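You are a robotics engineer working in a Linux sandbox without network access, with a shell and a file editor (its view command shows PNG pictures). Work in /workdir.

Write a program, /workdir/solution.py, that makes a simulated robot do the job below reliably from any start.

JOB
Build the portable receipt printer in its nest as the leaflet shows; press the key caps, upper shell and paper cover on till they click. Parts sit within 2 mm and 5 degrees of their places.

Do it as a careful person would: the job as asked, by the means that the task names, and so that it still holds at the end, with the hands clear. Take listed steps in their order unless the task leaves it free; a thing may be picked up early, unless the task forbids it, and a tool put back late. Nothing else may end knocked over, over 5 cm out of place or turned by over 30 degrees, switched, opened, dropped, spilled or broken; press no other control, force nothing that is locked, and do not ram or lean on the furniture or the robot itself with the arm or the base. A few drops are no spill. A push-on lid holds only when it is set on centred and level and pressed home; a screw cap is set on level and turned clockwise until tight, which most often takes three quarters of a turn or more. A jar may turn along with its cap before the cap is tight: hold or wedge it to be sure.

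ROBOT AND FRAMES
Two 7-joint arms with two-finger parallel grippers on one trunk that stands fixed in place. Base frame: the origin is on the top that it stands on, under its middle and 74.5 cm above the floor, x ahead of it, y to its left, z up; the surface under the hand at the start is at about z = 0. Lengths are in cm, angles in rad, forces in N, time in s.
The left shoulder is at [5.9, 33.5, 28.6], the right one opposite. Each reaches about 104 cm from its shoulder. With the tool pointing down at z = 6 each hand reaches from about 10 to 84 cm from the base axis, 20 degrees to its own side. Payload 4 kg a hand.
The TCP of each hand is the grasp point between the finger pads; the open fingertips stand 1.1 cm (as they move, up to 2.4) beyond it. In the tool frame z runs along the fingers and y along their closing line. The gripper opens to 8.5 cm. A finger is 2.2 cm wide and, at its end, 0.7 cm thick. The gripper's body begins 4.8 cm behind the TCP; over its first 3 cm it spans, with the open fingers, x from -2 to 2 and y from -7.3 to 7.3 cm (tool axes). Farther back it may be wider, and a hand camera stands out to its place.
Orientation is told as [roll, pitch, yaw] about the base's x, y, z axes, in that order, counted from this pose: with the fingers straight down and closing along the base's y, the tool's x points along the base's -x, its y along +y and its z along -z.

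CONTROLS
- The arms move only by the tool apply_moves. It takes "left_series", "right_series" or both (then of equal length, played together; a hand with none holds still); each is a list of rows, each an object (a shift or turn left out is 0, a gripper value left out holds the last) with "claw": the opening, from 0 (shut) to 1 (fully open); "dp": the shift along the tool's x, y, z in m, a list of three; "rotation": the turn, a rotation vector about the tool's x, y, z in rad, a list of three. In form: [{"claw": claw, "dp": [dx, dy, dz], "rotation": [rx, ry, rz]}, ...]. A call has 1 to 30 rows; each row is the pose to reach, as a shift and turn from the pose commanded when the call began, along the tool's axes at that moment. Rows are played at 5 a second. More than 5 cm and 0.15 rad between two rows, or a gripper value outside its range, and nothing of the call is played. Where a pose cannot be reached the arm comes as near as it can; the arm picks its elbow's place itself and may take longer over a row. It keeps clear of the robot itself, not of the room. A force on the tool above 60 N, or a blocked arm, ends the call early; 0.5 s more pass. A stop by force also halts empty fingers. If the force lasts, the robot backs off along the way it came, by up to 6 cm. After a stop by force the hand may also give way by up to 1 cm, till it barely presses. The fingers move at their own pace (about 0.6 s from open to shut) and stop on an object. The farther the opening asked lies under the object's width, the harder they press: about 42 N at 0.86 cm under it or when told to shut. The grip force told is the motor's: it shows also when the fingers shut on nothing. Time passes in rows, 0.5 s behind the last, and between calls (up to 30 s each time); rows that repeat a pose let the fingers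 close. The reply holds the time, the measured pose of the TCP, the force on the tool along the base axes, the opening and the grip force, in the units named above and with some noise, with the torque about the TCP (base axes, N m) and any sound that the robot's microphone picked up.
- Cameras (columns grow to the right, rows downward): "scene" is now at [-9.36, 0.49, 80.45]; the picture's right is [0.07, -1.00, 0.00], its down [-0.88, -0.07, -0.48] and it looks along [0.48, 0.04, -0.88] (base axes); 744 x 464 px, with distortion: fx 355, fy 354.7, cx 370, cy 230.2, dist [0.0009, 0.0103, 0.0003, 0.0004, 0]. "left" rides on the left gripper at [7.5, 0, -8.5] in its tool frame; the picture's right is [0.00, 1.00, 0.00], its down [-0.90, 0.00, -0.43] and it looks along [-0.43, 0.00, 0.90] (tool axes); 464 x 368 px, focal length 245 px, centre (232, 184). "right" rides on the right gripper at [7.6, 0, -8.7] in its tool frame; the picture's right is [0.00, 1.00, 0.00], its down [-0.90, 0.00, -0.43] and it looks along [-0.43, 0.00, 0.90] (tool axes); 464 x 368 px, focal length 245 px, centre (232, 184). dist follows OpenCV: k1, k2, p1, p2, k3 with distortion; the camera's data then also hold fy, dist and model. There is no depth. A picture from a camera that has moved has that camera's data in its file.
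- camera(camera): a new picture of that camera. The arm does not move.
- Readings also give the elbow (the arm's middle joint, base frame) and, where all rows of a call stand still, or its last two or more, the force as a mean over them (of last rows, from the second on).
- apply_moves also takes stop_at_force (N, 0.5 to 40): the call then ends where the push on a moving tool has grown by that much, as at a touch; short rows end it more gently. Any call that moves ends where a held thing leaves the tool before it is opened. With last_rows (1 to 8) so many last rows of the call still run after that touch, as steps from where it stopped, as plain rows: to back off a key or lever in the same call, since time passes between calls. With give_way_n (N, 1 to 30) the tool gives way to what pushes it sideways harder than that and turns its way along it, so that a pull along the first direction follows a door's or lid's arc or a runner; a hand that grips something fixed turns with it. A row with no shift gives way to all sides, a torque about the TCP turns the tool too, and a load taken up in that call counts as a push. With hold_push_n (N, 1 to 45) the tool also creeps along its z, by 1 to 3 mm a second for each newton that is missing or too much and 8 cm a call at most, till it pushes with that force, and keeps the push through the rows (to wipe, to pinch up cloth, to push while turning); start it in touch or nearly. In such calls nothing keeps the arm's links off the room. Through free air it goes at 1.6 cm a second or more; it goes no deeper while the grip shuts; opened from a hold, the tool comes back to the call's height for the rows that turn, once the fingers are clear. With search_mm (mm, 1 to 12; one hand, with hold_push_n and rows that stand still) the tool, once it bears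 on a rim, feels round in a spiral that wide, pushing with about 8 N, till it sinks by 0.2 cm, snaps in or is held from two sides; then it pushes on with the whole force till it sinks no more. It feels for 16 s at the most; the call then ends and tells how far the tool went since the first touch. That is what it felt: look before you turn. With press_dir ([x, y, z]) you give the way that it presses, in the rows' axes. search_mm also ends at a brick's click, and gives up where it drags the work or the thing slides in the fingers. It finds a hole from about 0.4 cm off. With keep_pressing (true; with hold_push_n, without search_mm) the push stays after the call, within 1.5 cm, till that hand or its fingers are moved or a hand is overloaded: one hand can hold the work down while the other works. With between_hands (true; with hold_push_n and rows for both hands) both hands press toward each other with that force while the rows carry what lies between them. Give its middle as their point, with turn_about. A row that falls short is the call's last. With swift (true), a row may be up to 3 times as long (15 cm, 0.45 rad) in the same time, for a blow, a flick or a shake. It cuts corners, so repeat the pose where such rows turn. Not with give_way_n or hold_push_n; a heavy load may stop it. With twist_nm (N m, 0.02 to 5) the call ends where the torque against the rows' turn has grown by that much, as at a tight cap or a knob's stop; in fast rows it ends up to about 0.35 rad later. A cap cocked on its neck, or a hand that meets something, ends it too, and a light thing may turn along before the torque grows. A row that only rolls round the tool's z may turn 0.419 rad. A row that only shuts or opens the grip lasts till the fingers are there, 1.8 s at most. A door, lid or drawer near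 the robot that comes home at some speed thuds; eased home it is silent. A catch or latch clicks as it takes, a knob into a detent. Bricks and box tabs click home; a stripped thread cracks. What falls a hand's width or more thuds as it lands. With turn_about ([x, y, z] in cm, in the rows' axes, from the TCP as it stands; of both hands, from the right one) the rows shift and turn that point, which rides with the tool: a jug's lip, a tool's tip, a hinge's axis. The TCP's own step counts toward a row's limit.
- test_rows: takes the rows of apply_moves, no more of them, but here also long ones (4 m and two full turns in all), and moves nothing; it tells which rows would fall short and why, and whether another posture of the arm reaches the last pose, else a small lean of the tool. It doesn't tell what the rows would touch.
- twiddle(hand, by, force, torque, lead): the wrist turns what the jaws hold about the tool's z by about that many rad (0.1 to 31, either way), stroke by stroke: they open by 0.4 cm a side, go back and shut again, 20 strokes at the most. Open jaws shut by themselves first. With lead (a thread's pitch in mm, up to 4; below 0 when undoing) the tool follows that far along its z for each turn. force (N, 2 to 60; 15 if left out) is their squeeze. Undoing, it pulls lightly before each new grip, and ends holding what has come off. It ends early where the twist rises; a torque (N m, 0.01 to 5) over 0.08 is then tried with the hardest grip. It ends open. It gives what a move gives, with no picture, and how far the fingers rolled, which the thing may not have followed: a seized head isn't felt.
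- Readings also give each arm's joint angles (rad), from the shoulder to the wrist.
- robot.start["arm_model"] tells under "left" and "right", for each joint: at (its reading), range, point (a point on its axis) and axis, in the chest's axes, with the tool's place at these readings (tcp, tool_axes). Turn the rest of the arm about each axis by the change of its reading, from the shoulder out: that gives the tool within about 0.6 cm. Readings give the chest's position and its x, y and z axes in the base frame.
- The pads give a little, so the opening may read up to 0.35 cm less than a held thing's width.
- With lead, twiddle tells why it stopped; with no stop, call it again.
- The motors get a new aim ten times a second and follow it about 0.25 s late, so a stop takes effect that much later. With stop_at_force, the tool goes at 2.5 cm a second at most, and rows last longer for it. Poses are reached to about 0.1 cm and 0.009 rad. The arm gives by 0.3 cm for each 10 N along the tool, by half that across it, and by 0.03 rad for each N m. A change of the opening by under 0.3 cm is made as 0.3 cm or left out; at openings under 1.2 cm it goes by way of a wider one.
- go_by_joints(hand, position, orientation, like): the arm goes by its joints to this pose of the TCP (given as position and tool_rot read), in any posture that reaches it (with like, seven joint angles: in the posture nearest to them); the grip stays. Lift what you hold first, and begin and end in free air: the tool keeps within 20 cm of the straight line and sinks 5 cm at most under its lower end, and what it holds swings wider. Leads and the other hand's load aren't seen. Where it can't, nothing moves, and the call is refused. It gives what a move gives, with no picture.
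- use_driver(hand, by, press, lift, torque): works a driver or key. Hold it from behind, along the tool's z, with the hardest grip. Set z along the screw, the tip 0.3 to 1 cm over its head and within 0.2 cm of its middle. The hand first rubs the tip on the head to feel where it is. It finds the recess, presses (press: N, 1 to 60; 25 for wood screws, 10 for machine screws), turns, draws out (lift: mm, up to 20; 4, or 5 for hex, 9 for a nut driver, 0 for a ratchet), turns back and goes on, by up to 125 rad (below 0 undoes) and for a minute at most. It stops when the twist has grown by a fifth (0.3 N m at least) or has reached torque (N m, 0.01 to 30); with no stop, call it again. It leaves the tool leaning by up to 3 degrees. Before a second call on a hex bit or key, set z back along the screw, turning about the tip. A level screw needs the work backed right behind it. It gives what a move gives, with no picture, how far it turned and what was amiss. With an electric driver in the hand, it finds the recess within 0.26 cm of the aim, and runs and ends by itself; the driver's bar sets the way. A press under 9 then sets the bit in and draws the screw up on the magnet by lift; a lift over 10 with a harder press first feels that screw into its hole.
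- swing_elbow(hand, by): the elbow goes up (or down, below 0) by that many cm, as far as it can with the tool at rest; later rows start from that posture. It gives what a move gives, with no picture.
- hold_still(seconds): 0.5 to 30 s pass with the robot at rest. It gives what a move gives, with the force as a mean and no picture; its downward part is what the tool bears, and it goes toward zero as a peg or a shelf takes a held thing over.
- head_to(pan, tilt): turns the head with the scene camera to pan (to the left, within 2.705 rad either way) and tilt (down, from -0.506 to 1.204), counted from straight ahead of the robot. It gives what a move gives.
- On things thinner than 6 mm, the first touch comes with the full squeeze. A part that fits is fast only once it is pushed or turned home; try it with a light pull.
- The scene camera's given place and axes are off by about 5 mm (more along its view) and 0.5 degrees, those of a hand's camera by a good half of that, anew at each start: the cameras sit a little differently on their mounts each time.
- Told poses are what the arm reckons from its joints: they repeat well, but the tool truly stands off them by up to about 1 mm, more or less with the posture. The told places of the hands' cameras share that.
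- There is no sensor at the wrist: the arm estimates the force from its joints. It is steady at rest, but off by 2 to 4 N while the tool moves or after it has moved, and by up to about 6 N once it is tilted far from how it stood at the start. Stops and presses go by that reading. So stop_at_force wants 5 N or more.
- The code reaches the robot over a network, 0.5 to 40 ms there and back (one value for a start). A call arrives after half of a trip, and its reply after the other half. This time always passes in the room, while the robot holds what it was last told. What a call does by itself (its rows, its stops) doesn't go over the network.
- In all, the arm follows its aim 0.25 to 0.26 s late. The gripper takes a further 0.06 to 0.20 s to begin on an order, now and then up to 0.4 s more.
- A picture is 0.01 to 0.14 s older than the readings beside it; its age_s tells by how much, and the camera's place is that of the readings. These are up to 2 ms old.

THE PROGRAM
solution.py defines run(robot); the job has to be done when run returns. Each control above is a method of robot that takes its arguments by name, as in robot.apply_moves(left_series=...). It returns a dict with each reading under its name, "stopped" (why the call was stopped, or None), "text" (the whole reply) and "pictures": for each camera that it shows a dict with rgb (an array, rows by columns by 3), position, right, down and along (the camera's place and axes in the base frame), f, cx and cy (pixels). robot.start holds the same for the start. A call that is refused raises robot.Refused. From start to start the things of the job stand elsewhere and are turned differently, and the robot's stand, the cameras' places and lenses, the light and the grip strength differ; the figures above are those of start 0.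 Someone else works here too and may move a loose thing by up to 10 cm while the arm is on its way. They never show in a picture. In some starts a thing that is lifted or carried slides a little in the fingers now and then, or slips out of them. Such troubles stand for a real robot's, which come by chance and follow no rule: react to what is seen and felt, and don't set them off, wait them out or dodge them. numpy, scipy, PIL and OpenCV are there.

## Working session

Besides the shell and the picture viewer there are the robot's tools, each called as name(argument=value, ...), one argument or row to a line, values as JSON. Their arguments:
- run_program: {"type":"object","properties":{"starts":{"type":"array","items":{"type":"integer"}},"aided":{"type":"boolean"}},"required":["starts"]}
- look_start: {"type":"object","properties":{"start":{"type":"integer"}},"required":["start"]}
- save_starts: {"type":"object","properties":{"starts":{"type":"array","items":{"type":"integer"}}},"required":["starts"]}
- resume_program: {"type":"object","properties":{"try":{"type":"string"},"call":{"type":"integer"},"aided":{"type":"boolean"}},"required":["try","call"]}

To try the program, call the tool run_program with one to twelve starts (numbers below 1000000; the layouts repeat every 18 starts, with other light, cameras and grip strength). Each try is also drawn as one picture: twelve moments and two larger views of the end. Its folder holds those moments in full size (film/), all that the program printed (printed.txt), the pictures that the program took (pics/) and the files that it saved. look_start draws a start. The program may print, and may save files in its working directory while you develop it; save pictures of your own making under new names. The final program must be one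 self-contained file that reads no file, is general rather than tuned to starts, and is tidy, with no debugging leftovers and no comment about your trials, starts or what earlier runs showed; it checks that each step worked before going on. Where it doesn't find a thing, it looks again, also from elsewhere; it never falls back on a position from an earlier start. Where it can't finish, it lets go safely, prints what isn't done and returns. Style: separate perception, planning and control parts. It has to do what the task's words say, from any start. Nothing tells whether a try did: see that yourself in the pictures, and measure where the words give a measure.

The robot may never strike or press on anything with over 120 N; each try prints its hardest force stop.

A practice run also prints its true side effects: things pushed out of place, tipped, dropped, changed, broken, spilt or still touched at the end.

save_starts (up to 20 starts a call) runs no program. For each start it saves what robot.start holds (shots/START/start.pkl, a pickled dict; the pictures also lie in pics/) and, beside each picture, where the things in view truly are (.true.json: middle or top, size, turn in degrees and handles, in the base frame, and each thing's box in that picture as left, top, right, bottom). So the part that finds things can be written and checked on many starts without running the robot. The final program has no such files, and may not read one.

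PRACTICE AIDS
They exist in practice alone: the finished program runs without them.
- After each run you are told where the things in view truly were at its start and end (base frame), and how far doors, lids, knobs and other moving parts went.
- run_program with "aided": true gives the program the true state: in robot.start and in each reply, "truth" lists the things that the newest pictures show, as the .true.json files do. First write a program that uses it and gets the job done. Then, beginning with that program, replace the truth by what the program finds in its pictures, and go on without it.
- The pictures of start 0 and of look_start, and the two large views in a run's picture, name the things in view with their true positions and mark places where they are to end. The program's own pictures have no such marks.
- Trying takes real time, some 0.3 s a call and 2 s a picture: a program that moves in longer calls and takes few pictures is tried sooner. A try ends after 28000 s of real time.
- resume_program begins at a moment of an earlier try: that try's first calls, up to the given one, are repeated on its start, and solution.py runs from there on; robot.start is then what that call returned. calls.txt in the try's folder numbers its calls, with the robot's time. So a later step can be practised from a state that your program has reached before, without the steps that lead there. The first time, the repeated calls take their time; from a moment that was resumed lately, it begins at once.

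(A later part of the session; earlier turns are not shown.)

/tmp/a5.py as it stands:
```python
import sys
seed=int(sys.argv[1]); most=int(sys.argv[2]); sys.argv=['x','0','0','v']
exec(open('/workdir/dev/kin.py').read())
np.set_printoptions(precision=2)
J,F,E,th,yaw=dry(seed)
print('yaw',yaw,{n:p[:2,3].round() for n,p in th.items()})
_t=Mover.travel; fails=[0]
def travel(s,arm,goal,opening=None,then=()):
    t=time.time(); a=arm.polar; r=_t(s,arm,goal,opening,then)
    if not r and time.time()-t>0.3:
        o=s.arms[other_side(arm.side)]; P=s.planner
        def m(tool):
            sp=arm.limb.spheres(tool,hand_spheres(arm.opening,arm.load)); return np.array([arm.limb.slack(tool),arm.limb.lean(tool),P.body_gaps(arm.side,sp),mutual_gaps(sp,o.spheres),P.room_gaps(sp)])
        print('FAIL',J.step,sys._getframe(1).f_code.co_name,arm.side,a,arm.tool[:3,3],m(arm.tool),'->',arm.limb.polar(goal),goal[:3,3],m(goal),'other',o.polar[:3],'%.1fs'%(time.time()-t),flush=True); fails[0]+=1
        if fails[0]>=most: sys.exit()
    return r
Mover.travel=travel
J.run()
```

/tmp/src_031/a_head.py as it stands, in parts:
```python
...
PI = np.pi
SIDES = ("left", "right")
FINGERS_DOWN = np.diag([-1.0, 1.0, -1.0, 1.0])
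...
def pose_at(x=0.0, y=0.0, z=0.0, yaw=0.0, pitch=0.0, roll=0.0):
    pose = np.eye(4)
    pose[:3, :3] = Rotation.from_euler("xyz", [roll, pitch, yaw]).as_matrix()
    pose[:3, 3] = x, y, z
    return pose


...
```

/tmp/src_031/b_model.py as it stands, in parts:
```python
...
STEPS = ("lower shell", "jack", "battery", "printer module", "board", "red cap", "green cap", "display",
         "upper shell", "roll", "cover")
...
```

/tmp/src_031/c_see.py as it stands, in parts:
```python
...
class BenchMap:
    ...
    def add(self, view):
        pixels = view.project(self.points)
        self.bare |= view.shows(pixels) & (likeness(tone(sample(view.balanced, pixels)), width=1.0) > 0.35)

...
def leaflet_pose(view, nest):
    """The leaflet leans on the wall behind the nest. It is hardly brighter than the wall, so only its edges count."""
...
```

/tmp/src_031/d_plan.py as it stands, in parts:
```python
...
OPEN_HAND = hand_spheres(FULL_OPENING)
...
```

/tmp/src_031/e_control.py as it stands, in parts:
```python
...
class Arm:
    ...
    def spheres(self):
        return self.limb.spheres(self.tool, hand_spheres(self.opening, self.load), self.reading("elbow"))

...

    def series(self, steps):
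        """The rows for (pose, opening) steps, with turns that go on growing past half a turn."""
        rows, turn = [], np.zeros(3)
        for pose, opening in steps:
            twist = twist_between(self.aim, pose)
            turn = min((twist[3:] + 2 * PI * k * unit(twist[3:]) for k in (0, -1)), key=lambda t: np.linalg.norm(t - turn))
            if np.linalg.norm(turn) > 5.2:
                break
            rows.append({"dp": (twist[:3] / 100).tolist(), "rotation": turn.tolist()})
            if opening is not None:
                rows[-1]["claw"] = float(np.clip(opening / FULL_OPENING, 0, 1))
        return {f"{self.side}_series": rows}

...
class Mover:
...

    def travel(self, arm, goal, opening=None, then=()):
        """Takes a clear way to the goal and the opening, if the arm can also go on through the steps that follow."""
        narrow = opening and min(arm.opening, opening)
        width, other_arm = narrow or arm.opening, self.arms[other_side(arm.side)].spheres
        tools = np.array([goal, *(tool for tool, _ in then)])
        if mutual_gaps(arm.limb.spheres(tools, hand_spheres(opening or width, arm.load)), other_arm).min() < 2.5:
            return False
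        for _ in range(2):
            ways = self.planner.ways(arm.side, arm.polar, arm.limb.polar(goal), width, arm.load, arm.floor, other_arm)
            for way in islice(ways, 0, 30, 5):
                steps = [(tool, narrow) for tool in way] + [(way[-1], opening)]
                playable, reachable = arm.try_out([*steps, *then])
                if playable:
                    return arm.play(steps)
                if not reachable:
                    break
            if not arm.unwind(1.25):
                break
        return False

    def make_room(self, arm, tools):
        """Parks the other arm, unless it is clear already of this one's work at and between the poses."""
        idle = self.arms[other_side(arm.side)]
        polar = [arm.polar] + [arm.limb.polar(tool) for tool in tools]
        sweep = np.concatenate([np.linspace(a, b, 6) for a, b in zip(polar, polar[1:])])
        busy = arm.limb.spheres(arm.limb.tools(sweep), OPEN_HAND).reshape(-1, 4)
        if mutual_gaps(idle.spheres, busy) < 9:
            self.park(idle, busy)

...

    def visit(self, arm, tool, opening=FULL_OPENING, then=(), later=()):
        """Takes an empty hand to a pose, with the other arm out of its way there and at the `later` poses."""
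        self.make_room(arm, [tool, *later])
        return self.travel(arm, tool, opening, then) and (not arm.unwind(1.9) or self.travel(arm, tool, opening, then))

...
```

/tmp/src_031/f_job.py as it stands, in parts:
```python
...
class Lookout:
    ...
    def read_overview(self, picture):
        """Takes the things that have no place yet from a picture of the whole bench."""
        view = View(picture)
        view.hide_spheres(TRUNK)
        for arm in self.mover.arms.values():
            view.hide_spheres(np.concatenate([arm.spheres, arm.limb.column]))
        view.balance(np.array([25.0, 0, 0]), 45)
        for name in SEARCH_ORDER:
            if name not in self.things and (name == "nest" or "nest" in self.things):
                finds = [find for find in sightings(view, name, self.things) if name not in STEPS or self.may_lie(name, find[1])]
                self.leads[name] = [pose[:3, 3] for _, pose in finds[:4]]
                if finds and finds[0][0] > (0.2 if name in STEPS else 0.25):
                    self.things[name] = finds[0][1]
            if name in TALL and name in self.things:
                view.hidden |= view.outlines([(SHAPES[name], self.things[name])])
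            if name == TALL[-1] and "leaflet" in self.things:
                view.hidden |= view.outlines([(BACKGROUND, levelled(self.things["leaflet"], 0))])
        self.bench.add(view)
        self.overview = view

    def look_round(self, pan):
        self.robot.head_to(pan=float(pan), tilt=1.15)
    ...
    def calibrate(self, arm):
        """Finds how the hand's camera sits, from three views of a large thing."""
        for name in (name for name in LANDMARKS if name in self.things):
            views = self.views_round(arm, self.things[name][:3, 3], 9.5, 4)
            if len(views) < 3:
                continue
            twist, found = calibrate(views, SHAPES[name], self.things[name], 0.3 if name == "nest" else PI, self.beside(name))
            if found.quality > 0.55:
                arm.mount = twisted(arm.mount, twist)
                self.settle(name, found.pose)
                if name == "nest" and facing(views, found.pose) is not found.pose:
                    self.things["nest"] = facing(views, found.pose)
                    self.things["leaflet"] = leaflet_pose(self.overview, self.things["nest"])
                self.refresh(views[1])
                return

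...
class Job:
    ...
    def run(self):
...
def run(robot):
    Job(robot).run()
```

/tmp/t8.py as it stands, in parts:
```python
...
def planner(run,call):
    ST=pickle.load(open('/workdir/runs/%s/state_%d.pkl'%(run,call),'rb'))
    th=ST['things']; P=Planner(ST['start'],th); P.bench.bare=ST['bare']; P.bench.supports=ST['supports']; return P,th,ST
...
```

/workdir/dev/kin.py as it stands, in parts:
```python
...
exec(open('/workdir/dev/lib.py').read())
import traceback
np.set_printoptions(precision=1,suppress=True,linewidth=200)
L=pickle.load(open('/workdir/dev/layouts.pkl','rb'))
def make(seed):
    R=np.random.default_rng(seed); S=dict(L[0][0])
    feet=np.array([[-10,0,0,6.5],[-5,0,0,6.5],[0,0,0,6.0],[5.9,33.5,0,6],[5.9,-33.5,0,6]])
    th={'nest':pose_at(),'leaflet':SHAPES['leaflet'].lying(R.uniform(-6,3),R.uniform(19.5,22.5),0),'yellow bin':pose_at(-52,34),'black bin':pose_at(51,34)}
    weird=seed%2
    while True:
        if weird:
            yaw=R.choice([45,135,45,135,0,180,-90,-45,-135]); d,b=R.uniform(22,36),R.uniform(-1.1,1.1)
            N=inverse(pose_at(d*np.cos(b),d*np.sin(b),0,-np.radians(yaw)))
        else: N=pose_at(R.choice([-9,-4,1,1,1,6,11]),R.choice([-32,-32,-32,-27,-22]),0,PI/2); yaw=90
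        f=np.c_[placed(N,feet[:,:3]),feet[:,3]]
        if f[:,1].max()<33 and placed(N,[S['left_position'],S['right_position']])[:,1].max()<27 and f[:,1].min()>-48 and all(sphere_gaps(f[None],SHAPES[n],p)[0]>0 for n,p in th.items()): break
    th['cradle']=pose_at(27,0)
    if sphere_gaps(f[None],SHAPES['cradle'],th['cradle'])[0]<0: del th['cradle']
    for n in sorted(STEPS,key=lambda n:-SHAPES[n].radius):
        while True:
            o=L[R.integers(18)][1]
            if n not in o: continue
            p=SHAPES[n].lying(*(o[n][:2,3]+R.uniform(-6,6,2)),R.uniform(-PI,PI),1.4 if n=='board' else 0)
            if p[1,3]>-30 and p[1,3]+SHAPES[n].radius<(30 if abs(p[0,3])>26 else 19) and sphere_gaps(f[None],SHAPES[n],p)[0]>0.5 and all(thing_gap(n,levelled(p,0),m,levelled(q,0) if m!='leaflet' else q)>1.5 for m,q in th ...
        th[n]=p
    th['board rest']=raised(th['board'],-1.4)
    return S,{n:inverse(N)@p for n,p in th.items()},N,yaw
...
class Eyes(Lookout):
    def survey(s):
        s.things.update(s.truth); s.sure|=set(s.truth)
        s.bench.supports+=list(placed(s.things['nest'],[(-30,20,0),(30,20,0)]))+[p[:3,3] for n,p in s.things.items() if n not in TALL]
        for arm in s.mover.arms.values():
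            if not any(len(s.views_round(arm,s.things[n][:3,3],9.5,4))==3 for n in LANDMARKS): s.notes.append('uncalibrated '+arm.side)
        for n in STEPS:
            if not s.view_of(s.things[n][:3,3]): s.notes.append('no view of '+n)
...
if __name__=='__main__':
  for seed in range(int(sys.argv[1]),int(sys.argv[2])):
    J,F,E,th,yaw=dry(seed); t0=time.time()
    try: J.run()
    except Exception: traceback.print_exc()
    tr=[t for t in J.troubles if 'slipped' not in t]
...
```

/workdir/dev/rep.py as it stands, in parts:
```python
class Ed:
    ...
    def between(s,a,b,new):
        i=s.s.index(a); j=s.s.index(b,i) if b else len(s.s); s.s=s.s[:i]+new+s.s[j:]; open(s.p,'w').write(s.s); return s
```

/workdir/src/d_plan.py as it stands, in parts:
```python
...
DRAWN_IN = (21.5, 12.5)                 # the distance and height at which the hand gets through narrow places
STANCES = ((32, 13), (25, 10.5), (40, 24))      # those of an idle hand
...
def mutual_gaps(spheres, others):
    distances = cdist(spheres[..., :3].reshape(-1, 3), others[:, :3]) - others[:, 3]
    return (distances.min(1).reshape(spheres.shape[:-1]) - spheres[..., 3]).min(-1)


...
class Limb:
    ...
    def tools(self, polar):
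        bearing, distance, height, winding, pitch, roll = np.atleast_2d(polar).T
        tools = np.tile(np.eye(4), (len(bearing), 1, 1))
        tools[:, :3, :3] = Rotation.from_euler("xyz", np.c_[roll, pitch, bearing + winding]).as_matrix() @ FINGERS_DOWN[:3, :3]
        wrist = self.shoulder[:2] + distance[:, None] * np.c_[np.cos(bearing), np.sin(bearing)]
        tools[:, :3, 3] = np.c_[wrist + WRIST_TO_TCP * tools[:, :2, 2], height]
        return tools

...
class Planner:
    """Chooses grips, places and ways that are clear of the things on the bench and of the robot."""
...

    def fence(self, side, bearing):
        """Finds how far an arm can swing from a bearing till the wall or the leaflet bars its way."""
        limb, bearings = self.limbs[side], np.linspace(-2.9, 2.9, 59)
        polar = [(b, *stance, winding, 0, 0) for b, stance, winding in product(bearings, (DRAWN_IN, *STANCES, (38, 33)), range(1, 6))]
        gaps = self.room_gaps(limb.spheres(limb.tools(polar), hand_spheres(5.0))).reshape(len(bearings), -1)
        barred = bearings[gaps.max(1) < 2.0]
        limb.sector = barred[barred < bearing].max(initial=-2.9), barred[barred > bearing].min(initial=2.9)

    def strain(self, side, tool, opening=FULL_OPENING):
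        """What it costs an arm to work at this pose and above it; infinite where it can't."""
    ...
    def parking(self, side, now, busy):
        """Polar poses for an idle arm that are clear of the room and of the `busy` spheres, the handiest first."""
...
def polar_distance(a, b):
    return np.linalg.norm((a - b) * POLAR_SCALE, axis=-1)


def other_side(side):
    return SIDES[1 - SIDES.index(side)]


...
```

```bash
cd /workdir && python3 - <<'EOF'
exec(open('/workdir/dev/rep.py').read())
E=Ed('d_plan.py')
E('''    def fence(self, side, bearing):
        """Finds how far an arm can swing from a bearing till the wall or the leaflet bars its way."""
        limb, bearings = self.limbs[side], np.linspace(-2.9, 2.9, 59)
        polar = [(b, *stance, winding, 0, 0) for b, stance, winding in product(bearings, (DRAWN_IN, *STANCES, (38, 33)), range(1, 6))]
''','''    def fence(self, side, now):
        """Finds how far an arm can swing from its polar pose till the wall or the leaflet bars its way."""
        limb, bearings, stances = self.limbs[side], np.linspace(-2.9, 2.9, 59), (DRAWN_IN, *STANCES, (38, 33), now[1:3])
        polar = [(bearing, *stance, winding, 0, 0) for bearing, stance, winding in product(bearings, stances, range(1, 6))]
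''')
E('''barred[barred < bearing].max(initial=-2.9), barred[barred > bearing].min(initial=2.9)''','''barred[barred < now[0]].max(initial=-2.9), barred[barred > now[0]].min(initial=2.9)''')
E=Ed('e_control.py')
E('''    def travel(self, arm, goal''','''    def fence(self):
        for arm in self.arms.values():
            self.planner.fence(arm.side, arm.polar)

    def travel(self, arm, goal''')
E=Ed('f_job.py')
E('''        self.bench.add(view)
        self.overview = view
''','''        self.bench.add(view)
        self.mover.fence()
        self.overview = view
''')
E('''leaflet_pose(self.overview, self.things["nest"])
''','''leaflet_pose(self.overview, self.things["nest"])
                    self.mover.fence()
''')
s=open('dev/kin.py').read()
s=s.replace("s.sure|=set(s.truth)","s.sure|=set(s.truth); s.mover.fence()")
s=s.replace("    try: J.run()\n","    signal.alarm(240)\n    try: J.run()\n    except TimeoutError: print('TIMEOUT')\n").replace("import traceback","import traceback,signal\ndef _al(*a): raise TimeoutError\nsignal.signal(signal.SIGALRM,_al)")
open('dev/kin.py','w').write(s)
EOF
export OMP_NUM_THREADS=1 OPENBLAS_NUM_THREADS=1; (timeout 200 python3 /tmp/a5.py 101 8 2>&1 | cut -c1-330 > /tmp/k0.txt &) ; for s in 205 207; do timeout 200 python3 /tmp/a5.py $s 5 2>&1 | cut -c1-330; done; cat /tmp/k0.txt
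```

```text
yaw 45 {'nest': array([21.,  6.]), 'leaflet': array([37., 19.]), 'yellow bin': array([ 9., 67.]), 'black bin': array([82., -6.]), 'cradle': array([ 41., -13.]), 'upper shell': array([ 21., -12.]), 'lower shell': array([12., 19.]), 'board': array([24., 22.]), 'printer module': array([ 5., 44.]), 'cover': array([ 34., -28.]), 'bat
  take lower shell right 1.1 True [11.74 18.77  0.  ] tilt 0.00
FAIL jack <genexpr> left [-2.7  40.   24.    5.28  0.    0.  ] [-30.19  15.91  24.  ] [23.34 11.78 13.71 21.52 24.36] -> [-0.6  40.   24.    5.28  0.    0.  ] [38.99 10.42 24.  ] [23.34 11.78 27.02  5.63  9.77] other [ 1.25 36.78  9.99] 4.8s
  take jack right 3.1 True [-3.27 15.66  0.  ] tilt 0.00
FAIL jack <genexpr> left [-2.7  40.   24.    5.28  0.    0.  ] [-30.19  15.91  24.  ] [23.34 11.78 13.71  6.09 24.36] -> [-0.6  40.   24.    5.28  0.    0.  ] [38.99 10.42 24.  ] [23.34 11.78 27.02  8.69  9.77] other [ 1.75 49.44  9.55] 5.0s
  take battery left 3.2 True [-9.73 10.82  0.  ] tilt 0.00
  TROUBLE no hand can get at the printer module
  TROUBLE no hand can get at the printer module
  TROUBLE no hand can get at the printer module
  TROUBLE no hand can get at the printer module
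  TROUBLE no hand can get at the printer module
  TROUBLE no hand can get at the printer module
  TROUBLE no hand can get at the printer module
  TROUBLE no hand can get at the printer module
  TROUBLE no hand can get at the printer module
  TROUBLE no hand can get at the printer module
  TROUBLE no hand can get at the printer module
  TROUBLE no hand can get at the printer module
  TROUBLE no hand can get at the printer module
  TROUBLE no hand can get at the printer module
  TROUBLE no hand can get at the printer module
  TROUBLE no hand can get at the printer module
  TROUBLE no hand can get at the printer module
  TROUBLE no hand can get at the printer module
  TROUBLE no hand can get at the printer module
  TROUBLE no hand can get at the printer module
Stopped: no hand can get at the printer module. Not mounted: printer module, board, red cap, green cap, display, upper shell, roll, cover.
yaw 45 {'nest': array([28.,  5.]), 'leaflet': array([41., 23.]), 'yellow bin': array([16., 66.]), 'black bin': array([88., -7.]), 'cradle': array([ 47., -14.]), 'upper shell': array([44.,  1.]), 'lower shell': array([13., 16.]), 'board': array([21., 31.]), 'printer module': array([18., 47.]), 'cover': array([ 49., -24.]), 'batte
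  take lower shell right 1.3 True [12.75 15.77  0.  ] tilt 0.00
  take jack right 9.7 False [17.94 39.58  0.  ] tilt 0.25
  take jack right 2.9 True [16.34 -6.56  0.  ] tilt 0.00
  TROUBLE the jack slipped out of the fingers
  take jack right 5.0 True [19.91 -1.81  0.  ] tilt 0.00
  TROUBLE no hand can get at the battery
  take battery right 10.6 False [-3.6  21.37  0.  ] tilt 0.25
  take battery right 2.6 True [ 25.34 -12.56   0.  ] tilt 0.00
  take printer module right 8.7 False [17.51 46.72  0.  ] tilt 0.50
  take printer module right 1.8 True [16.34 -6.56  0.  ] tilt 0.00
  take board right 2.4 True [20.81 30.61  1.4 ] tilt 0.00
  take red cap right 1.7 True [ 42.92 -16.89   0.  ] tilt 0.00
  take green cap right 1.4 True [ 41.88 -24.38   0.  ] tilt 0.00
  take display right 2.8 True [60.67 -0.03  0.  ] tilt 0.00
  take upper shell right 1.4 True [44.13  1.2   0.  ] tilt 0.00
  take roll right 2.4 True [ 36.19 -21.04   0.  ] tilt 0.00
  take cover right 1.4 True [ 49.12 -24.26   0.  ] tilt 0.00
yaw 45 {'nest': array([14., 17.]), 'leaflet': array([31., 30.]), 'yellow bin': array([ 2., 78.]), 'black bin': array([75.,  5.]), 'cradle': array([34., -2.]), 'upper shell': array([32., 10.]), 'lower shell': array([-4., 18.]), 'board': array([ 9., 49.]), 'printer module': array([-18.,  38.]), 'cover': array([49.,  4.]), 'battery
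FAIL  <genexpr> left [-2.7  32.   13.    4.91  0.    0.  ] [-22.95  19.33  13.  ] [10.93 12.53 12.9   7.96 25.06] -> [-0.6  40.   24.    4.91  0.    0.  ] [38.99 10.42 24.  ] [23.34 11.78 26.14  4.19 12.55] other [ 1.4  50.83  9.5 ] 3.9s
FAIL  <genexpr> left [-2.7  40.   24.    4.91  0.    0.  ] [-30.19  15.91  24.  ] [23.34 11.78 13.78  3.07 24.98] -> [-0.6  40.   24.    4.91  0.    0.  ] [38.99 10.42 24.  ] [23.34 11.78 26.14  4.34 12.55] other [ 1.77 52.44 15.  ] 4.6s
FAIL  <genexpr> left [-2.7  40.   24.    4.91  0.    0.  ] [-30.19  15.91  24.  ] [23.34 11.78 13.78  3.07 24.98] -> [-0.6  32.   13.    4.91  0.    0.  ] [32.39 14.93 13.  ] [10.93 12.53 19.3   4.31  8.87] other [ 1.77 52.44 15.  ] 4.6s
FAIL  <genexpr> left [-2.7  40.   24.    4.91  0.    0.  ] [-30.19  15.91  24.  ] [23.34 11.78 13.78  3.07 24.98] -> [-0.6  25.   10.5   4.91  0.    0.  ] [26.61 18.89 10.5 ] [ 3.55 10.34 12.33  4.39  8.88] other [ 1.77 52.44 15.  ] 3.9s
FAIL  <genexpr> left [-2.7  40.   24.    4.91  0.    0.  ] [-30.19  15.91  24.  ] [23.34 11.78 13.78  3.07 24.98] -> [-0.9  32.   13.    4.91  0.    0.  ] [25.87  7.94 13.  ] [10.93 12.53 15.75  3.81 16.93] other [ 1.77 52.44 15.  ] 4.3s
FAIL  <genexpr> left [-2.7  40.   24.    4.91  0.    0.  ] [-30.19  15.91  24.  ] [23.34 11.78 13.78  3.07 24.98] -> [-0.9  40.   24.    4.91  0.    0.  ] [30.84  1.67 24.  ] [23.34 11.78 22.1   3.86 22.74] other [ 1.77 52.44 15.  ] 3.9s
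FAIL  <genexpr> left [-2.7  40.   24.    4.91  0.    0.  ] [-30.19  15.91  24.  ] [23.34 11.78 13.78  3.07 24.98] -> [-0.9  25.   10.5   4.91  0.    0.  ] [21.52 13.42 10.5 ] [ 3.55 10.34 12.33  3.98 15.09] other [ 1.77 52.44 15.  ] 3.4s
FAIL  <genexpr> left [-2.7  40.   24.    4.91  0.    0.  ] [-30.19  15.91  24.  ] [23.34 11.78 13.78  3.07 24.98] -> [-1.2  25.   10.5   4.91  0.    0.  ] [15.04  9.7  10.5 ] [ 3.55 10.34  9.03  3.63 21.65] other [ 1.77 52.44 15.  ] 2.4s
```

```bash
cd /workdir && export OMP_NUM_THREADS=1 OPENBLAS_NUM_THREADS=1; nohup python3 dev/kin.py 102 150 > /tmp/k0.txt 2>&1 &
cd /workdir && export OMP_NUM_THREADS=1 OPENBLAS_NUM_THREADS=1; python3 dev/kin.py 208 256 > /tmp/k1.txt 2>&1; echo done
```

```text
Still running in the background as job /tmp/bash_jobs.1000/1e229a51a295 (pid 12699).
```

```bash
cat /tmp/k0.txt /tmp/k1.txt | grep -c OK; cat /tmp/k0.txt /tmp/k1.txt | grep -v "^[0-9]* OK .*s *$" | grep -v "^Stopped\|^TIMEOUT" | cut -c1-330
```

```text
55
105 FAIL jack [ 5.1 60. ] yaw 45 nest [16.5 18.6] takes 2 rows 449 125s ['no view of jack', 'no view of printer module'] {'no hand can get at the lower shell': 1, 'no hand can get at the jack': 20} 
107 FAIL printer module [-9.9 45.7] yaw 45 nest [15.4 21. ] takes 4 rows 696 57s ['no view of printer module', 'no view of board'] {'no hand can get at the printer module': 20} 
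109 FAIL jack [ 8.7 26.1] yaw 0 nest [35.7  1.6] takes 1 rows 466 23s  {'no hand can get at the jack': 20} 
115 FAIL jack [ 1.2 55.6] yaw 45 nest [14.3 17.2] takes 2 rows 407 48s ['no view of jack', 'no view of printer module'] {'no hand can get at the jack': 20} 
117 FAIL printer module [26.4 38.5] yaw 45 nest [28.1  1.6] takes 4 rows 658 113s  {'no hand can get at the printer module': 20} 
119 FAIL printer module [-3.8 36.7] yaw 45 nest [16.  17.8] takes 4 rows 632 25s ['no view of battery', 'no view of printer module', 'no view of board'] {'no hand can get at the printer module': 20} 
123 FAIL printer module [11.4 48.5] yaw 45 nest [21.5 12.7] takes 5 rows 699 86s ['no view of printer module'] {'no hand can get at the printer module': 20} 
125 FAIL printer module [ 5.6 57.9] yaw 45 nest [18.  13.4] takes 5 rows 795 151s ['no view of printer module'] {'no hand can get at the printer module': 20} 
127 FAIL red cap [20.  -0.6] yaw 135 nest [ 14.  -21.6] takes 26 rows 2860 225s ['no view of cover'] {'there is no way to bring the red cap to its place': 20} 
129 FAIL red cap [ 11.8 -15.1] yaw -135 nest [26.4 -8. ] takes 7 rows 836 26s  {'no hand can get at the board': 3, 'no hand can get at the red cap': 4, 'there is no way to set the red cap down': 1} 
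131 FAIL printer module [15.8 44.4] yaw 45 nest [23.1  5.6] takes 8 rows 923 37s ['no view of printer module'] {'no hand can get at the printer module': 20} 
135 FAIL jack [ 7.5 55.5] yaw 45 nest [13.4 23.2] takes 1 rows 335 16s ['no view of jack', 'no view of battery', 'no view of printer module', 'no view of board'] {'no hand can get at the jack': 20} 
137 OK  yaw 45 nest [22.9 -0.4] takes 12 rows 1518 33s  {'no hand can get at the jack': 1, 'no hand can get at the board': 1} 
139 FAIL printer module [ 5.2 45.7] yaw 45 nest [14.  17.2] takes 5 rows 671 43s ['no view of printer module'] {'no hand can get at the printer module': 20} 
142 OK  yaw 90 nest [27.  1.] takes 13 rows 1573 19s  {'no hand can get at the jack': 1} 
143 FAIL red cap [35.2 -4.3] yaw 135 nest [ 14.2 -22.3] takes 11 rows 1367 172s ['no view of green cap', 'no view of cover'] {'no hand can get at the red cap': 15} 
145 FAIL printer module [ 5.7 62.3] yaw 45 nest [15.9 20.2] takes 4 rows 753 74s ['no view of battery', 'no view of printer module', 'no view of board'] {'no hand can get at the printer module': 20} 
209 OK  yaw 45 nest [23.3 16. ] takes 15 rows 1627 52s ['no view of lower shell', 'no view of printer module']  
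215 OK  yaw 0 nest [23.5  1.5] takes 14 rows 1470 19s  {'no hand can get at the board': 2, 'no hand can get at the upper shell': 2} 
217 OK  yaw -135 nest [ 29.3 -10.6] takes 12 rows 1174 11s  {'no hand can get at the cover': 2} 
218 OK  yaw 90 nest [27.  1.] takes 16 rows 1562 23s  {'no hand can get at the battery': 1} 
219 FAIL printer module [ 1.2 44. ] yaw 45 nest [21.1 15.2] takes 5 rows 826 85s ['no view of printer module'] {'no hand can get at the printer module': 20} 
221 OK  yaw -135 nest [ 31.  -14.6] takes 12 rows 1196 18s  {'no hand can get at the jack': 2} 
223 FAIL board [20.4 34.3] yaw 45 nest [21.8 15.3] takes 7 rows 859 240s ['no view of lower shell'] {'no hand can get at the board': 2} 
225 FAIL printer module [20.3 47.6] yaw 45 nest [23.7  8.5] takes 4 rows 719 99s ['no view of printer module'] {'no hand can get at the battery': 1, 'no hand can get at the printer module': 20} 
226 OK  yaw 90 nest [22. -4.] takes 14 rows 1508 42s  {'no hand can get at the red cap': 1, 'no hand can get at the display': 1} 
227 FAIL red cap [ 30.  -16.3] yaw 135 nest [ 15.  -22.3] takes 13 rows 1443 162s ['no view of display', 'no view of roll', 'no view of cover'] {'no hand can get at the red cap': 16} 
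229 OK  yaw 45 nest [25.3  6.9] takes 13 rows 1524 109s  {'no hand can get at the printer module': 1} 
233 OK  yaw 45 nest [21.7  6.6] takes 14 rows 1416 221s  {'no hand can get at the jack': 1} 
235 FAIL battery [-4.2 36.4] yaw 45 nest [19.9 18.2] takes 2 rows 405 125s ['no view of battery', 'no view of printer module', 'no view of board'] {'no hand can get at the battery': 20} 
236 OK  yaw 90 nest [22.  1.] takes 13 rows 1432 29s  {'no hand can get at the battery': 1} 
```

```bash
cd /workdir && pkill -f kin.py; export OMP_NUM_THREADS=1 OPENBLAS_NUM_THREADS=1; (for s in 127 143; do timeout 130 python3 /tmp/a5.py $s 4 2>&1 | cut -c1-300 | uniq | head -22; done > /tmp/k0.txt &) ; for s in 129 117; do timeout 130 python3 /tmp/a5.py $s 5 2>&1 | cut -c1-300 | uniq | head -22; done; sleep 45; cat /tmp/k0.txt
```

```text
yaw -135 {'nest': array([26., -8.]), 'leaflet': array([ 14., -24.]), 'yellow bin': array([ 39., -69.]), 'black bin': array([-34.,   4.]), 'cradle': array([ 7., 11.]), 'upper shell': array([30., 14.]), 'lower shell': array([ 53., -17.]), 'board': array([ 27., -26.]), 'printer module': array([ 56., -3
  take lower shell left 1.0 True [ 53.32 -16.93   0.  ] tilt 0.00
  take jack right 4.2 True [ 47.42 -39.89   0.  ] tilt 0.00
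  take battery right 3.8 True [45.47 -6.99  0.  ] tilt 0.00
  take printer module right 2.3 True [ 55.84 -31.88   0.  ] tilt 0.00
  TROUBLE no hand can get at the board
  take board right 11.0 False [ 27.45 -26.05   1.4 ] tilt 0.25
  take board right 8.3 True [ 41.4  -17.04   0.  ] tilt 0.00
  TROUBLE no hand can get at the red cap
  take red cap left 7.7 False [ 11.84 -15.14   0.  ] tilt 0.25
  TROUBLE there is no way to set the red cap down
Stopped: there is no way to set the red cap down. Not mounted: red cap, green cap, display, upper shell, roll, cover.
yaw 45 {'nest': array([28.,  2.]), 'leaflet': array([44., 14.]), 'yellow bin': array([15., 62.]), 'black bin': array([ 88., -10.]), 'cradle': array([ 47., -17.]), 'upper shell': array([ 20., -27.]), 'lower shell': array([ 8., 14.]), 'board': array([26., 23.]), 'printer module': array([26., 38.]), 'c
FAIL  <genexpr> left [-2.7  25.   10.5   5.14  0.    0.  ] [-16.63  22.32  10.5 ] [ 3.55 10.34 11.69  7.23 28.82] -> [-0.6  40.   24.    5.14  0.    0.  ] [38.99 10.42 24.  ] [23.34 11.78 26.6   5.35 11.59] other [ 1.53 47.37 15.  ] 4.1s
FAIL  <genexpr> left [-2.7  25.   10.5   5.14  0.    0.  ] [-16.63  22.32  10.5 ] [ 3.55 10.34 11.69  7.23 28.82] -> [-0.6  25.   10.5   5.14  0.    0.  ] [26.61 18.89 10.5 ] [ 3.55 10.34 11.69  3.87  7.93] other [ 1.53 47.37 15.  ] 2.0s
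FAIL  <genexpr> left [-2.7  25.   10.5   5.14  0.    0.  ] [-16.63  22.32  10.5 ] [ 3.55 10.34 11.69  7.23 28.82] -> [-0.6  32.   13.    5.14  0.    0.  ] [32.39 14.93 13.  ] [10.93 12.53 18.38  5.2   7.91] other [ 1.53 47.37 15.  ] 1.8s
FAIL  <genexpr> left [-2.7  40.   24.    5.14  0.    0.  ] [-30.19  15.91  24.  ] [23.34 11.78 13.7   3.51 29.03] -> [-0.6  40.   24.    5.14  0.    0.  ] [38.99 10.42 24.  ] [23.34 11.78 26.6   4.95 11.59] other [ 1.81 51.97 15.  ] 1.9s
FAIL  <genexpr> left [-2.7  40.   24.    5.14  0.    0.  ] [-30.19  15.91  24.  ] [23.34 11.78 13.7   3.51 29.03] -> [-0.6  32.   13.    5.14  0.    0.  ] [32.39 14.93 13.  ] [10.93 12.53 18.38  4.95  7.91] other [ 1.81 51.97 15.  ] 2.9s
yaw 135 {'nest': array([ 14., -22.]), 'leaflet': array([ 32., -32.]), 'yellow bin': array([75., -9.]), 'black bin': array([  2., -82.]), 'cradle': array([ -5., -41.]), 'upper shell': array([-22., -34.]), 'lower shell': array([27., -2.]), 'board': array([ 31., -19.]), 'printer module': array([42., -5
FAIL  <genexpr> right [ 2.7  32.   13.    4.73  0.    0.  ] [-22.93 -19.32  13.  ] [10.93 12.53 15.09  8.37 27.17] -> [ 0.6  32.   13.    4.73  0.    0.  ] [ 32.41 -14.93  13.  ] [10.93 12.53 19.17  6.97 13.48] other [-1.55 45.71 15.  ] 3.2s
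FAIL  <genexpr> right [ 2.7  32.   13.    4.73  0.    0.  ] [-22.93 -19.32  13.  ] [10.93 12.53 15.09  8.37 27.17] -> [ 0.6  40.   24.    4.73  0.    0.  ] [ 39.02 -10.41  24.  ] [23.34 11.78 26.02  7.1  17.55] other [-1.55 45.71 15.  ] 3.2s
FAIL  <genexpr> right [ 2.7  32.   13.    4.73  0.    0.  ] [-22.93 -19.32  13.  ] [10.93 12.53 15.09  8.37 27.17] -> [ 0.6  25.   10.5   4.73  0.    0.  ] [ 26.64 -18.88  10.5 ] [ 3.55 10.34 12.2   4.52 13.5 ] other [-1.55 45.71 15.  ] 3.3s
FAIL  <genexpr> right [ 2.7  32.   13.    4.73  0.    0.  ] [-22.93 -19.32  13.  ] [10.93 12.53 15.09  8.37 27.17] -> [ 0.3  40.   24.    4.73  0.    0.  ] [ 44.22 -21.18  24.  ] [23.34 11.78 26.02  8.57  5.89] other [-1.55 45.71 15.  ] 2.7s
yaw 135 {'nest': array([ 14., -22.]), 'leaflet': array([ 32., -37.]), 'yellow bin': array([ 75., -10.]), 'black bin': array([  2., -82.]), 'cradle': array([ -5., -41.]), 'upper shell': array([-14., -21.]), 'lower shell': array([25., -4.]), 'board': array([ 34., -19.]), 'printer module': array([55., 
FAIL lower shell <genexpr> right [ 0.3  40.   24.    1.62  0.    0.  ] [ 44.22 -21.18  24.  ] [23.34 11.78 26.03  4.7   7.79] -> [ 2.7  32.   13.    1.62  0.    0.  ] [-22.93 -19.32  13.  ] [10.93 12.53 13.12  8.31 29.78] other [-1.38 51.73 10.31] 4.2s
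FAIL lower shell <genexpr> right [ 0.3  40.   24.    1.62  0.    0.  ] [ 44.22 -21.18  24.  ] [23.34 11.78 26.03  4.7   7.79] -> [ 2.7  40.   24.    1.62  0.    0.  ] [-30.16 -15.9   24.  ] [23.34 11.78 13.83  8.24 29.71] other [-1.38 51.73 10.31] 2.8s
FAIL lower shell <genexpr> right [ 0.3  40.   24.    1.62  0.    0.  ] [ 44.22 -21.18  24.  ] [23.34 11.78 26.03  4.7   7.79] -> [ 2.7  25.   10.5   1.62  0.    0.  ] [-16.6  -22.31  10.5 ] [ 3.55 10.34 12.09  8.11 29.55] other [-1.38 51.73 10.31] 1.7s
  take lower shell left 1.4 True [25.19 -4.22  0.  ] tilt 0.00
  take jack left 4.0 True [ 56.61 -13.5    0.  ] tilt 0.00
  take battery left 3.2 True [36.67 13.15  0.  ] tilt 0.00
  take printer module left 3.5 True [54.66 -6.37  0.  ] tilt 0.00
  TROUBLE the printer module slipped out of the fingers
  take printer module left 3.1 True [ 24.4  -10.24   0.  ] tilt 0.00
  take board left 3.4 True [ 33.51 -18.93   1.4 ] tilt 0.00
  take red cap left 9.9 False [  2.24 -25.47   0.  ] tilt 0.25
FAIL red cap <genexpr> right [ 2.7  40.   24.    1.62  0.    0.  ] [-30.16 -15.9   24.  ] [23.34 11.78 13.83  3.86 29.71] -> [ 0.6  40.   24.    1.62  0.    0.  ] [ 39.02 -10.41  24.  ] [23.34 11.78 26.03  5.63 16.92] other [-1.75 52.22  9.29] 1.8s
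```

```bash
cd /workdir && pkill -f a5.py; python3 - <<'EOF'
exec(open('/workdir/dev/rep.py').read())
E=Ed('e_control.py')
E('''    def series(self, steps):''','''    def swept(self, goals):
        """Spheres round all that the arm sweeps on the straight way through the polar poses."""
        polar = [self.polar, *goals]
        way = np.concatenate([np.linspace(a, b, 6) for a, b in zip(polar, polar[1:])])
        return self.limb.spheres(self.limb.tools(way), OPEN_HAND).reshape(-1, 4)

    def series(self, steps):''')
E.between('''        idle = self.arms[other_side(arm.side)]
        polar =''','''    def visit(''','''        idle, busy = self.arms[other_side(arm.side)], arm.swept(map(arm.limb.polar, tools))
        if mutual_gaps(idle.spheres, busy) < 9 and not self.park(idle, busy, 2):
            for polar in self.planner.parking(idle.side, idle.polar, busy)[:1]:
                if mutual_gaps(arm.spheres, idle.swept([polar])) < 3:       # this arm has to let the other pass
                    self.park(arm, idle.swept([polar]))
            self.park(idle, busy)

    def park(self, arm, busy, tries=8):
        return any(polar_distance(polar, arm.polar) < 3 or self.travel(arm, arm.limb.tools(polar)[0])
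                   for polar in self.planner.parking(arm.side, arm.polar, busy)[:tries])

''')
s=open('dev/kin.py').read()
s=s.replace("def make(seed):\n    R=np.random.default_rng(seed);","""def make(seed):
    R=np.random.default_rng(seed)
    while True:
        S,th,N,yaw=make1(seed,R); P=Planner(S,th)
        if all(any(np.isfinite(P.strain(k,pose_at(*th[n][:2,3],4,y)@FINGERS_DOWN,3.0)) for k in SIDES for y in np.arange(8)*PI/4) for n in STEPS+('nest',)): return S,th,N,yaw
def make1(seed,R):
    pass;""")
s=s.replace("for seed in range(int(sys.argv[1]),int(sys.argv[2])):","for seed in range(int(sys.argv[1]),int(sys.argv[2]),2):")
open('dev/kin.py','w').write(s)
EOF
export OMP_NUM_THREADS=1 OPENBLAS_NUM_THREADS=1; nohup python3 dev/kin.py 301 361 > /tmp/k0.txt 2>&1 &
cd /workdir && export OMP_NUM_THREADS=1 OPENBLAS_NUM_THREADS=1; python3 dev/kin.py 401 461 > /tmp/k1.txt 2>&1; echo done
```

```text
Still running in the background as job /tmp/bash_jobs.1000/dcc788c25703 (pid 13283).
```

```bash
cat /tmp/k0.txt /tmp/k1.txt | grep -c OK; cat /tmp/k0.txt /tmp/k1.txt | grep -v "^[0-9]* OK .*s *$" | grep -v "^Stopped\|^TIMEOUT" | cut -c1-300
```

```text
56
303 OK  yaw -135 nest [ 22.5 -10.4] takes 13 rows 1353 15s   {('printer module', 'insert', 'winding'): -1.0, ('printer module', 'let_go', 'winding'): -1.0, ('board', 'approach', 'winding'): -1.0}
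307 OK  yaw 0 nest [31.2  4.3] takes 15 rows 1696 52s  {'no hand can get at the jack': 1} 
Traceback (most recent call last):
  File "/workdir/dev/kin.py", line 135, in <module>
    try: J.run()
         ~~~~~^^
  File "/workdir/src/f_job.py", line 605, in run
    self.lookout.survey()
    ~~~~~~~~~~~~~~~~~~~^^
  File "/workdir/dev/kin.py", line 90, in survey
    if not s.view_of(s.things[n][:3,3]): s.notes.append('no view of '+n)
           ~~~~~~~~~^^^^^^^^^^^^^^^^^^^
  File "/workdir/src/f_job.py", line 177, in view_of
    if self.mover.visit(arm, tool):
       ~~~~~~~~~~~~~~~~^^^^^^^^^^^
  File "/workdir/src/e_control.py", line 202, in visit
    self.make_room(arm, [tool, *later])
    ~~~~~~~~~~~~~~^^^^^^^^^^^^^^^^^^^^^
  File "/workdir/src/e_control.py", line 190, in make_room
    if mutual_gaps(idle.spheres, busy) < 9 and not self.park(idle, busy, 2):
                                                   ~~~~~~~~~^^^^^^^^^^^^^^^
  File "/workdir/src/e_control.py", line 198, in park
    for polar in self.planner.parking(arm.side, arm.polar, busy)[:tries])
                 ~~~~~~~~~~~~~~~~~~~~^^^^^^^^^^^^^^^^^^^^^^^^^^^
  File "/workdir/src/d_plan.py", line 504, in parking
    spheres = limb.spheres(limb.tools(polar), OPEN_HAND)
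                           ~~~~~~~~~~^^^^^^^
  File "/workdir/src/d_plan.py", line 105, in tools
    bearing, distance, height, winding, pitch, roll = np.atleast_2d(polar).T
    ^^^^^^^^^^^^^^^^^^^^^^^^^^^^^^^^^^^^^^^^^^^^^^^
ValueError: not enough values to unpack (expected 6, got 0)
315 FAIL lower shell [51.8 12. ] yaw 180 nest [31.4 -0.8] takes 0 rows 46 2s ['uncalibrated right']  
317 OK  yaw 0 nest [30.   1.4] takes 13 rows 1803 26s  {'no hand can get at the board': 2} 
319 OK  yaw 45 nest [31.3 -5.4] takes 13 rows 1439 23s   {('printer module', 'approach', 'winding'): -1.0}
321 OK  yaw 180 nest [23.5 -2.5] takes 12 rows 1499 36s  {'no hand can get at the roll': 2} 
331 OK  yaw -45 nest [27.9 14.5] takes 14 rows 1475 101s  {'no hand can get at the printer module': 1, 'no hand can get at the display': 2} 
335 OK  yaw 45 nest [25.2  3.2] takes 15 rows 1537 32s  {'no hand can get at the printer module': 1} 
341 OK  yaw 45 nest [26.9  3. ] takes 12 rows 1362 29s  {'no hand can get at the printer module': 1} 
343 OK  yaw -45 nest [28.4 13.5] takes 15 rows 1302 48s  {'no hand can get at the board': 2, 'no hand can get at the red cap': 4} 
355 OK  yaw -45 nest [31.5 13.4] takes 15 rows 1706 74s  {'no hand can get at the red cap': 4, 'no hand can get at the green cap': 3} 
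359 OK  yaw -45 nest [22.2  9.8] takes 14 rows 1577 53s  {'no hand can get at the jack': 1} 
405 OK  yaw -45 nest [27.4 10.1] takes 12 rows 1240 68s  {'no hand can get at the red cap': 6} 
407 OK  yaw -135 nest [22.4 -5.5] takes 15 rows 1978 238s  {'no hand can get at the board': 6, 'no hand can get at the red cap': 7} {('display', 'approach', 'winding'): -1.0, ('display', 'take', 'winding'): -1.0}
409 OK  yaw -135 nest [23.6 -8. ] takes 11 rows 1289 17s  {'no hand can get at the green cap': 1} 
413 OK  yaw 0 nest [30.7  5.6] takes 12 rows 1540 37s  {'no hand can get at the jack': 1} 
423 OK  yaw -135 nest [25.9 -8.1] takes 12 rows 1205 14s  {'no hand can get at the display': 2} 
427 FAIL printer module [18.3 35.5] yaw 45 nest [24.3  0. ] takes 4 rows 725 41s  {'no hand can get at the printer module': 19} 
429 FAIL roll [24.4  6.7] yaw -45 nest [12.4 18.7] takes 36 rows 2802 81s  {'there is no way to bring the roll to its place': 19} 
431 OK  yaw 0 nest [31.2  1.8] takes 12 rows 1322 36s   {('printer module', 'approach', 'winding'): -1.0, ('printer module', 'take', 'winding'): -1.0}
433 OK  yaw 45 nest [23.7  2.2] takes 12 rows 1542 28s  {'no hand can get at the jack': 1} 
443 OK  yaw 0 nest [26.7  1. ] takes 13 rows 1444 34s  {'no hand can get at the board': 2, 'no hand can get at the cover': 2} 
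445 OK  yaw 0 nest [32.2  9. ] takes 12 rows 1327 30s  {'no hand can get at the printer module': 1} 
451 OK  yaw 45 nest [32.6  3.1] takes 13 rows 1231 13s  {'no hand can get at the printer module': 1} 
455 FAIL upper shell [31.8  6.6] yaw -45 nest [19.8 24.6] takes 21 rows 1882 64s  {'no hand can get at the printer module': 1, 'no hand can get at the upper shell': 14} 
```

```bash
cd /workdir && pkill -f kin.py; python3 - <<'EOF'
exec(open('/workdir/dev/rep.py').read())
E=Ed('d_plan.py')
E('''        barred = bearings[gaps.max(1) < 2.0]
''','''        barred = bearings[(gaps.max(1) < 2.0) & (np.abs(bearings - now[0]) > 0.25)]
''')
s=open('/tmp/a5.py').read()
s=s.replace("if not r and time.time()-t>0.3:","if not r and J.step in ONLY:").replace("sys.argv=['x'","ONLY=sys.argv[3:]; sys.argv=['x'")
s=s.replace("print('yaw',yaw,{n:p[:2,3].round() for n,p in th.items()})","print('yaw',yaw,{n:p[:2,3].round().tolist() for n,p in th.items() if n in ('nest','leaflet',*ONLY)})")
s=s.replace("'other',o.polar[:3]","'other',o.polar[:3],np.round(arm.limb.sector,1),np.round(o.limb.sector,1)")
open('/tmp/a5.py','w').write(s)
EOF
export OMP_NUM_THREADS=1 OPENBLAS_NUM_THREADS=1; (for s in "455 5 upper_shell"; do timeout 130 python3 /tmp/a5.py 455 5 "upper shell" 2>&1 | cut -c1-330 | uniq | grep -v "take [ljbpgd]" | head -16;  timeout 130 python3 /tmp/a5.py 405 4 "red cap" 2>&1 | cut -c1-330 | uniq | grep -v "take [ljbpgd]"| head -16; done > /tmp/k0.txt &) ; timeout 130 python3 /tmp/a5.py 429 5 roll 2>&1 | cut -c1-330 | uniq | grep -v "take [ljbpgd]" | head -16;  timeout 130 python3 /tmp/a5.py 341 4 "printer module" 2>&1 | cut -c1-330 | uniq | grep -v "take [ljbgd]" | head -12; sleep 25; cat /tmp/k0.txt
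```

```text
yaw -45 {'nest': [12.0, 19.0], 'leaflet': [-3.0, 35.0], 'roll': [29.0, 52.0]}
  take red cap right 1.7 True [24.75 20.07  0.  ] tilt 0.00
  take upper shell left 6.8 False [45.46 28.38  0.  ] tilt 0.00
  take upper shell right 2.2 True [21.4  -2.29  0.  ] tilt 0.00
  take roll left 9.4 False [29.06 52.34  0.  ] tilt 0.00
  take roll right 4.9 True [24.4   6.71  0.  ] tilt 0.00
FAIL roll carry right [ 1.14 43.76 10.87  1.22  0.    0.  ] [24.4   6.71 10.87] [21.14 21.89 12.   22.65 37.53] -> [ 1.66 48.29 10.87  0.7   0.    0.  ] [ 1.85 15.12 10.87] [22.21 24.66  6.86  9.96 16.55] other [ 0.9 40.  24. ] [-2.9  2.9] [-2.9  1.5] 0.0s
FAIL roll carry right [ 1.14 43.76 10.87  1.22  0.    0.  ] [24.4   6.71 10.87] [21.14 21.89 12.   22.65 37.53] -> [ 1.63 49.61 10.87  0.73  0.    0.  ] [ 3.27 16.53 10.87] [20.94 25.46  5.59  8.26 16.55] other [ 0.9 40.  24. ] [-2.9  2.9] [-2.9  1.5] 0.0s
FAIL roll carry right [ 1.14 43.76 10.87  1.22  0.    0.  ] [24.4   6.71 10.87] [21.14 21.89 12.   22.65 37.53] -> [ 1.34 56.68 10.87  1.02  0.    0.  ] [18.92 22.19 10.87] [14.08 29.81  6.28  6.76 23.15] other [ 0.9 40.  24. ] [-2.9  2.9] [-2.9  1.5] 0.0s
FAIL roll carry right [ 1.14 43.76 10.87  1.22  0.    0.  ] [24.4   6.71 10.87] [21.14 21.89 12.   22.65 37.53] -> [ 1.52 55.26 10.87  0.84  0.    0.  ] [ 8.92 22.19 10.87] [15.46 28.93  0.63  2.34 16.55] other [ 0.9 40.  24. ] [-2.9  2.9] [-2.9  1.5] 0.0s
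  TROUBLE there is no way to bring the roll to its place
  take roll right 4.9 True [24.4   6.71  0.  ] tilt 0.00
FAIL roll carry right [ 1.14 43.76 10.87  1.22  0.    0.  ] [24.4   6.71 10.87] [21.14 21.89 12.   22.65 37.53] -> [ 1.66 48.29 10.87  0.7   0.    0.  ] [ 1.85 15.12 10.87] [22.21 24.66  6.86  9.96 16.55] other [ 0.9 40.  24. ] [-2.9  2.9] [-2.9  1.5] 0.0s
yaw 45 {'nest': [27.0, 3.0], 'leaflet': [42.0, 15.0], 'printer module': [0.0, 24.0]}
FAIL printer module visit right [-0.9  32.   13.    5.28  0.    0.  ] [ 25.89 -58.06  13.  ] [10.93 12.53 17.66 42.1  50.  ] -> [ 1.02 45.16 11.01  6.04  0.    0.  ] [29.48  5.58 11.01] [22.52 22.65 16.06  0.61 17.02] other [-0.6 40.  24. ] [-2.9  2.9] [-2.9  0. ] 0.0s
FAIL printer module visit right [-0.9  32.   13.    5.28  0.    0.  ] [ 25.89 -58.06  13.  ] [10.93 12.53 17.66 42.1  50.  ] -> [ 1.02 45.74 11.01  6.05  0.    0.  ] [29.9   6.   11.01] [23.07 23.01 16.43  0.21 16.48] other [-0.6 40.  24. ] [-2.9  2.9] [-2.9  0. ] 0.0s
  TROUBLE no hand can get at the printer module
  take printer module left 8.6 False [ 0.07 24.06  0.  ] tilt 0.50
  take printer module left 0.7 True [41.9  -2.99  0.  ] tilt 0.00
  take red cap right 1.6 True [ 38.78 -22.62   0.  ] tilt 0.00
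  take upper shell left 1.7 True [ 27.78 -20.95   0.  ] tilt 0.00
  take roll left 2.4 True [ 38.65 -12.22   0.  ] tilt 0.00
  take cover left 1.5 True [54.9  -6.06  0.  ] tilt 0.00
yaw -45 {'nest': [20.0, 25.0], 'leaflet': [2.0, 39.0], 'upper shell': [40.0, 26.0]}
  TROUBLE no hand can get at the printer module
  TROUBLE the printer module slipped out of the fingers
  take red cap left 6.5 False [36.05 60.8   0.  ] tilt 0.00
  take red cap right 1.9 True [31.78  9.56  0.  ] tilt 0.00
  TROUBLE the green cap slipped out of the fingers
FAIL upper shell visit right [ 1.32 58.67  8.99  1.03  0.    0.  ] [20.49 23.85  8.99] [12.53 31.7   6.75  6.53 22.97] -> [ 1.38 61.09 12.27  0.97  0.    0.  ] [17.31 27.03 12.27] [ 9.47 32.16  2.23  2.36 20.22] other [ 0.9 40.  24. ] [-2.9  2.9] [-2.9  1.3] 0.0s
  TROUBLE no hand can get at the upper shell
FAIL upper shell visit right [ 1.32 58.67  8.99  1.03  0.    0.  ] [20.49 23.85  8.99] [12.53 31.7   6.75  6.53 22.97] -> [ 1.38 61.09 12.27  0.97  0.    0.  ] [17.31 27.03 12.27] [ 9.47 32.16  2.23  2.36 20.22] other [ 0.9 40.  24. ] [-2.9  2.9] [-2.9  1.3] 0.0s
  TROUBLE no hand can get at the upper shell
  take upper shell right 7.4 False [40.25 26.22  0.  ] tilt 0.00
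FAIL upper shell visit right [ 0.99 35.98  8.99  0.58  0.    0.  ] [25.78 -2.94  8.99] [13.15 18.67 10.32 31.5  40.96] -> [ 1.38 61.09 12.27  0.97  0.    0.  ] [17.31 27.03 12.27] [ 9.47 32.16  2.23  2.36 20.22] other [ 0.9 40.  24. ] [-2.9  2.9] [-2.9  1.3] 0.0s
  TROUBLE no hand can get at the upper shell
FAIL upper shell visit right [ 0.99 35.98  8.99  0.58  0.    0.  ] [25.78 -2.94  8.99] [13.15 18.67 10.32 31.5  40.96] -> [ 1.38 61.09 12.27  0.97  0.    0.  ] [17.31 27.03 12.27] [ 9.47 32.16  2.23  2.36 20.22] other [ 0.9 40.  24. ] [-2.9  2.9] [-2.9  1.3] 0.0s
  TROUBLE no hand can get at the upper shell
  take upper shell right 7.2 False [25.78  0.56  0.  ] tilt 0.00
yaw -45 {'nest': [27.0, 10.0], 'leaflet': [15.0, 26.0], 'red cap': [19.0, 23.0]}
FAIL red cap visit right [-2.4  32.   13.    2.86  0.    0.  ] [-17.59 -54.61  13.  ] [10.93 12.53 20.78 37.88 37.8 ] -> [ 1.03 49.18 12.47  2.9   0.    0.  ] [31.46  9.09 12.47] [20.91 24.39 21.24 -6.03 20.12] other [-0.82 33.44  8.99] [-2.9  2.9] [-2.4  0.9] 0.0s
```

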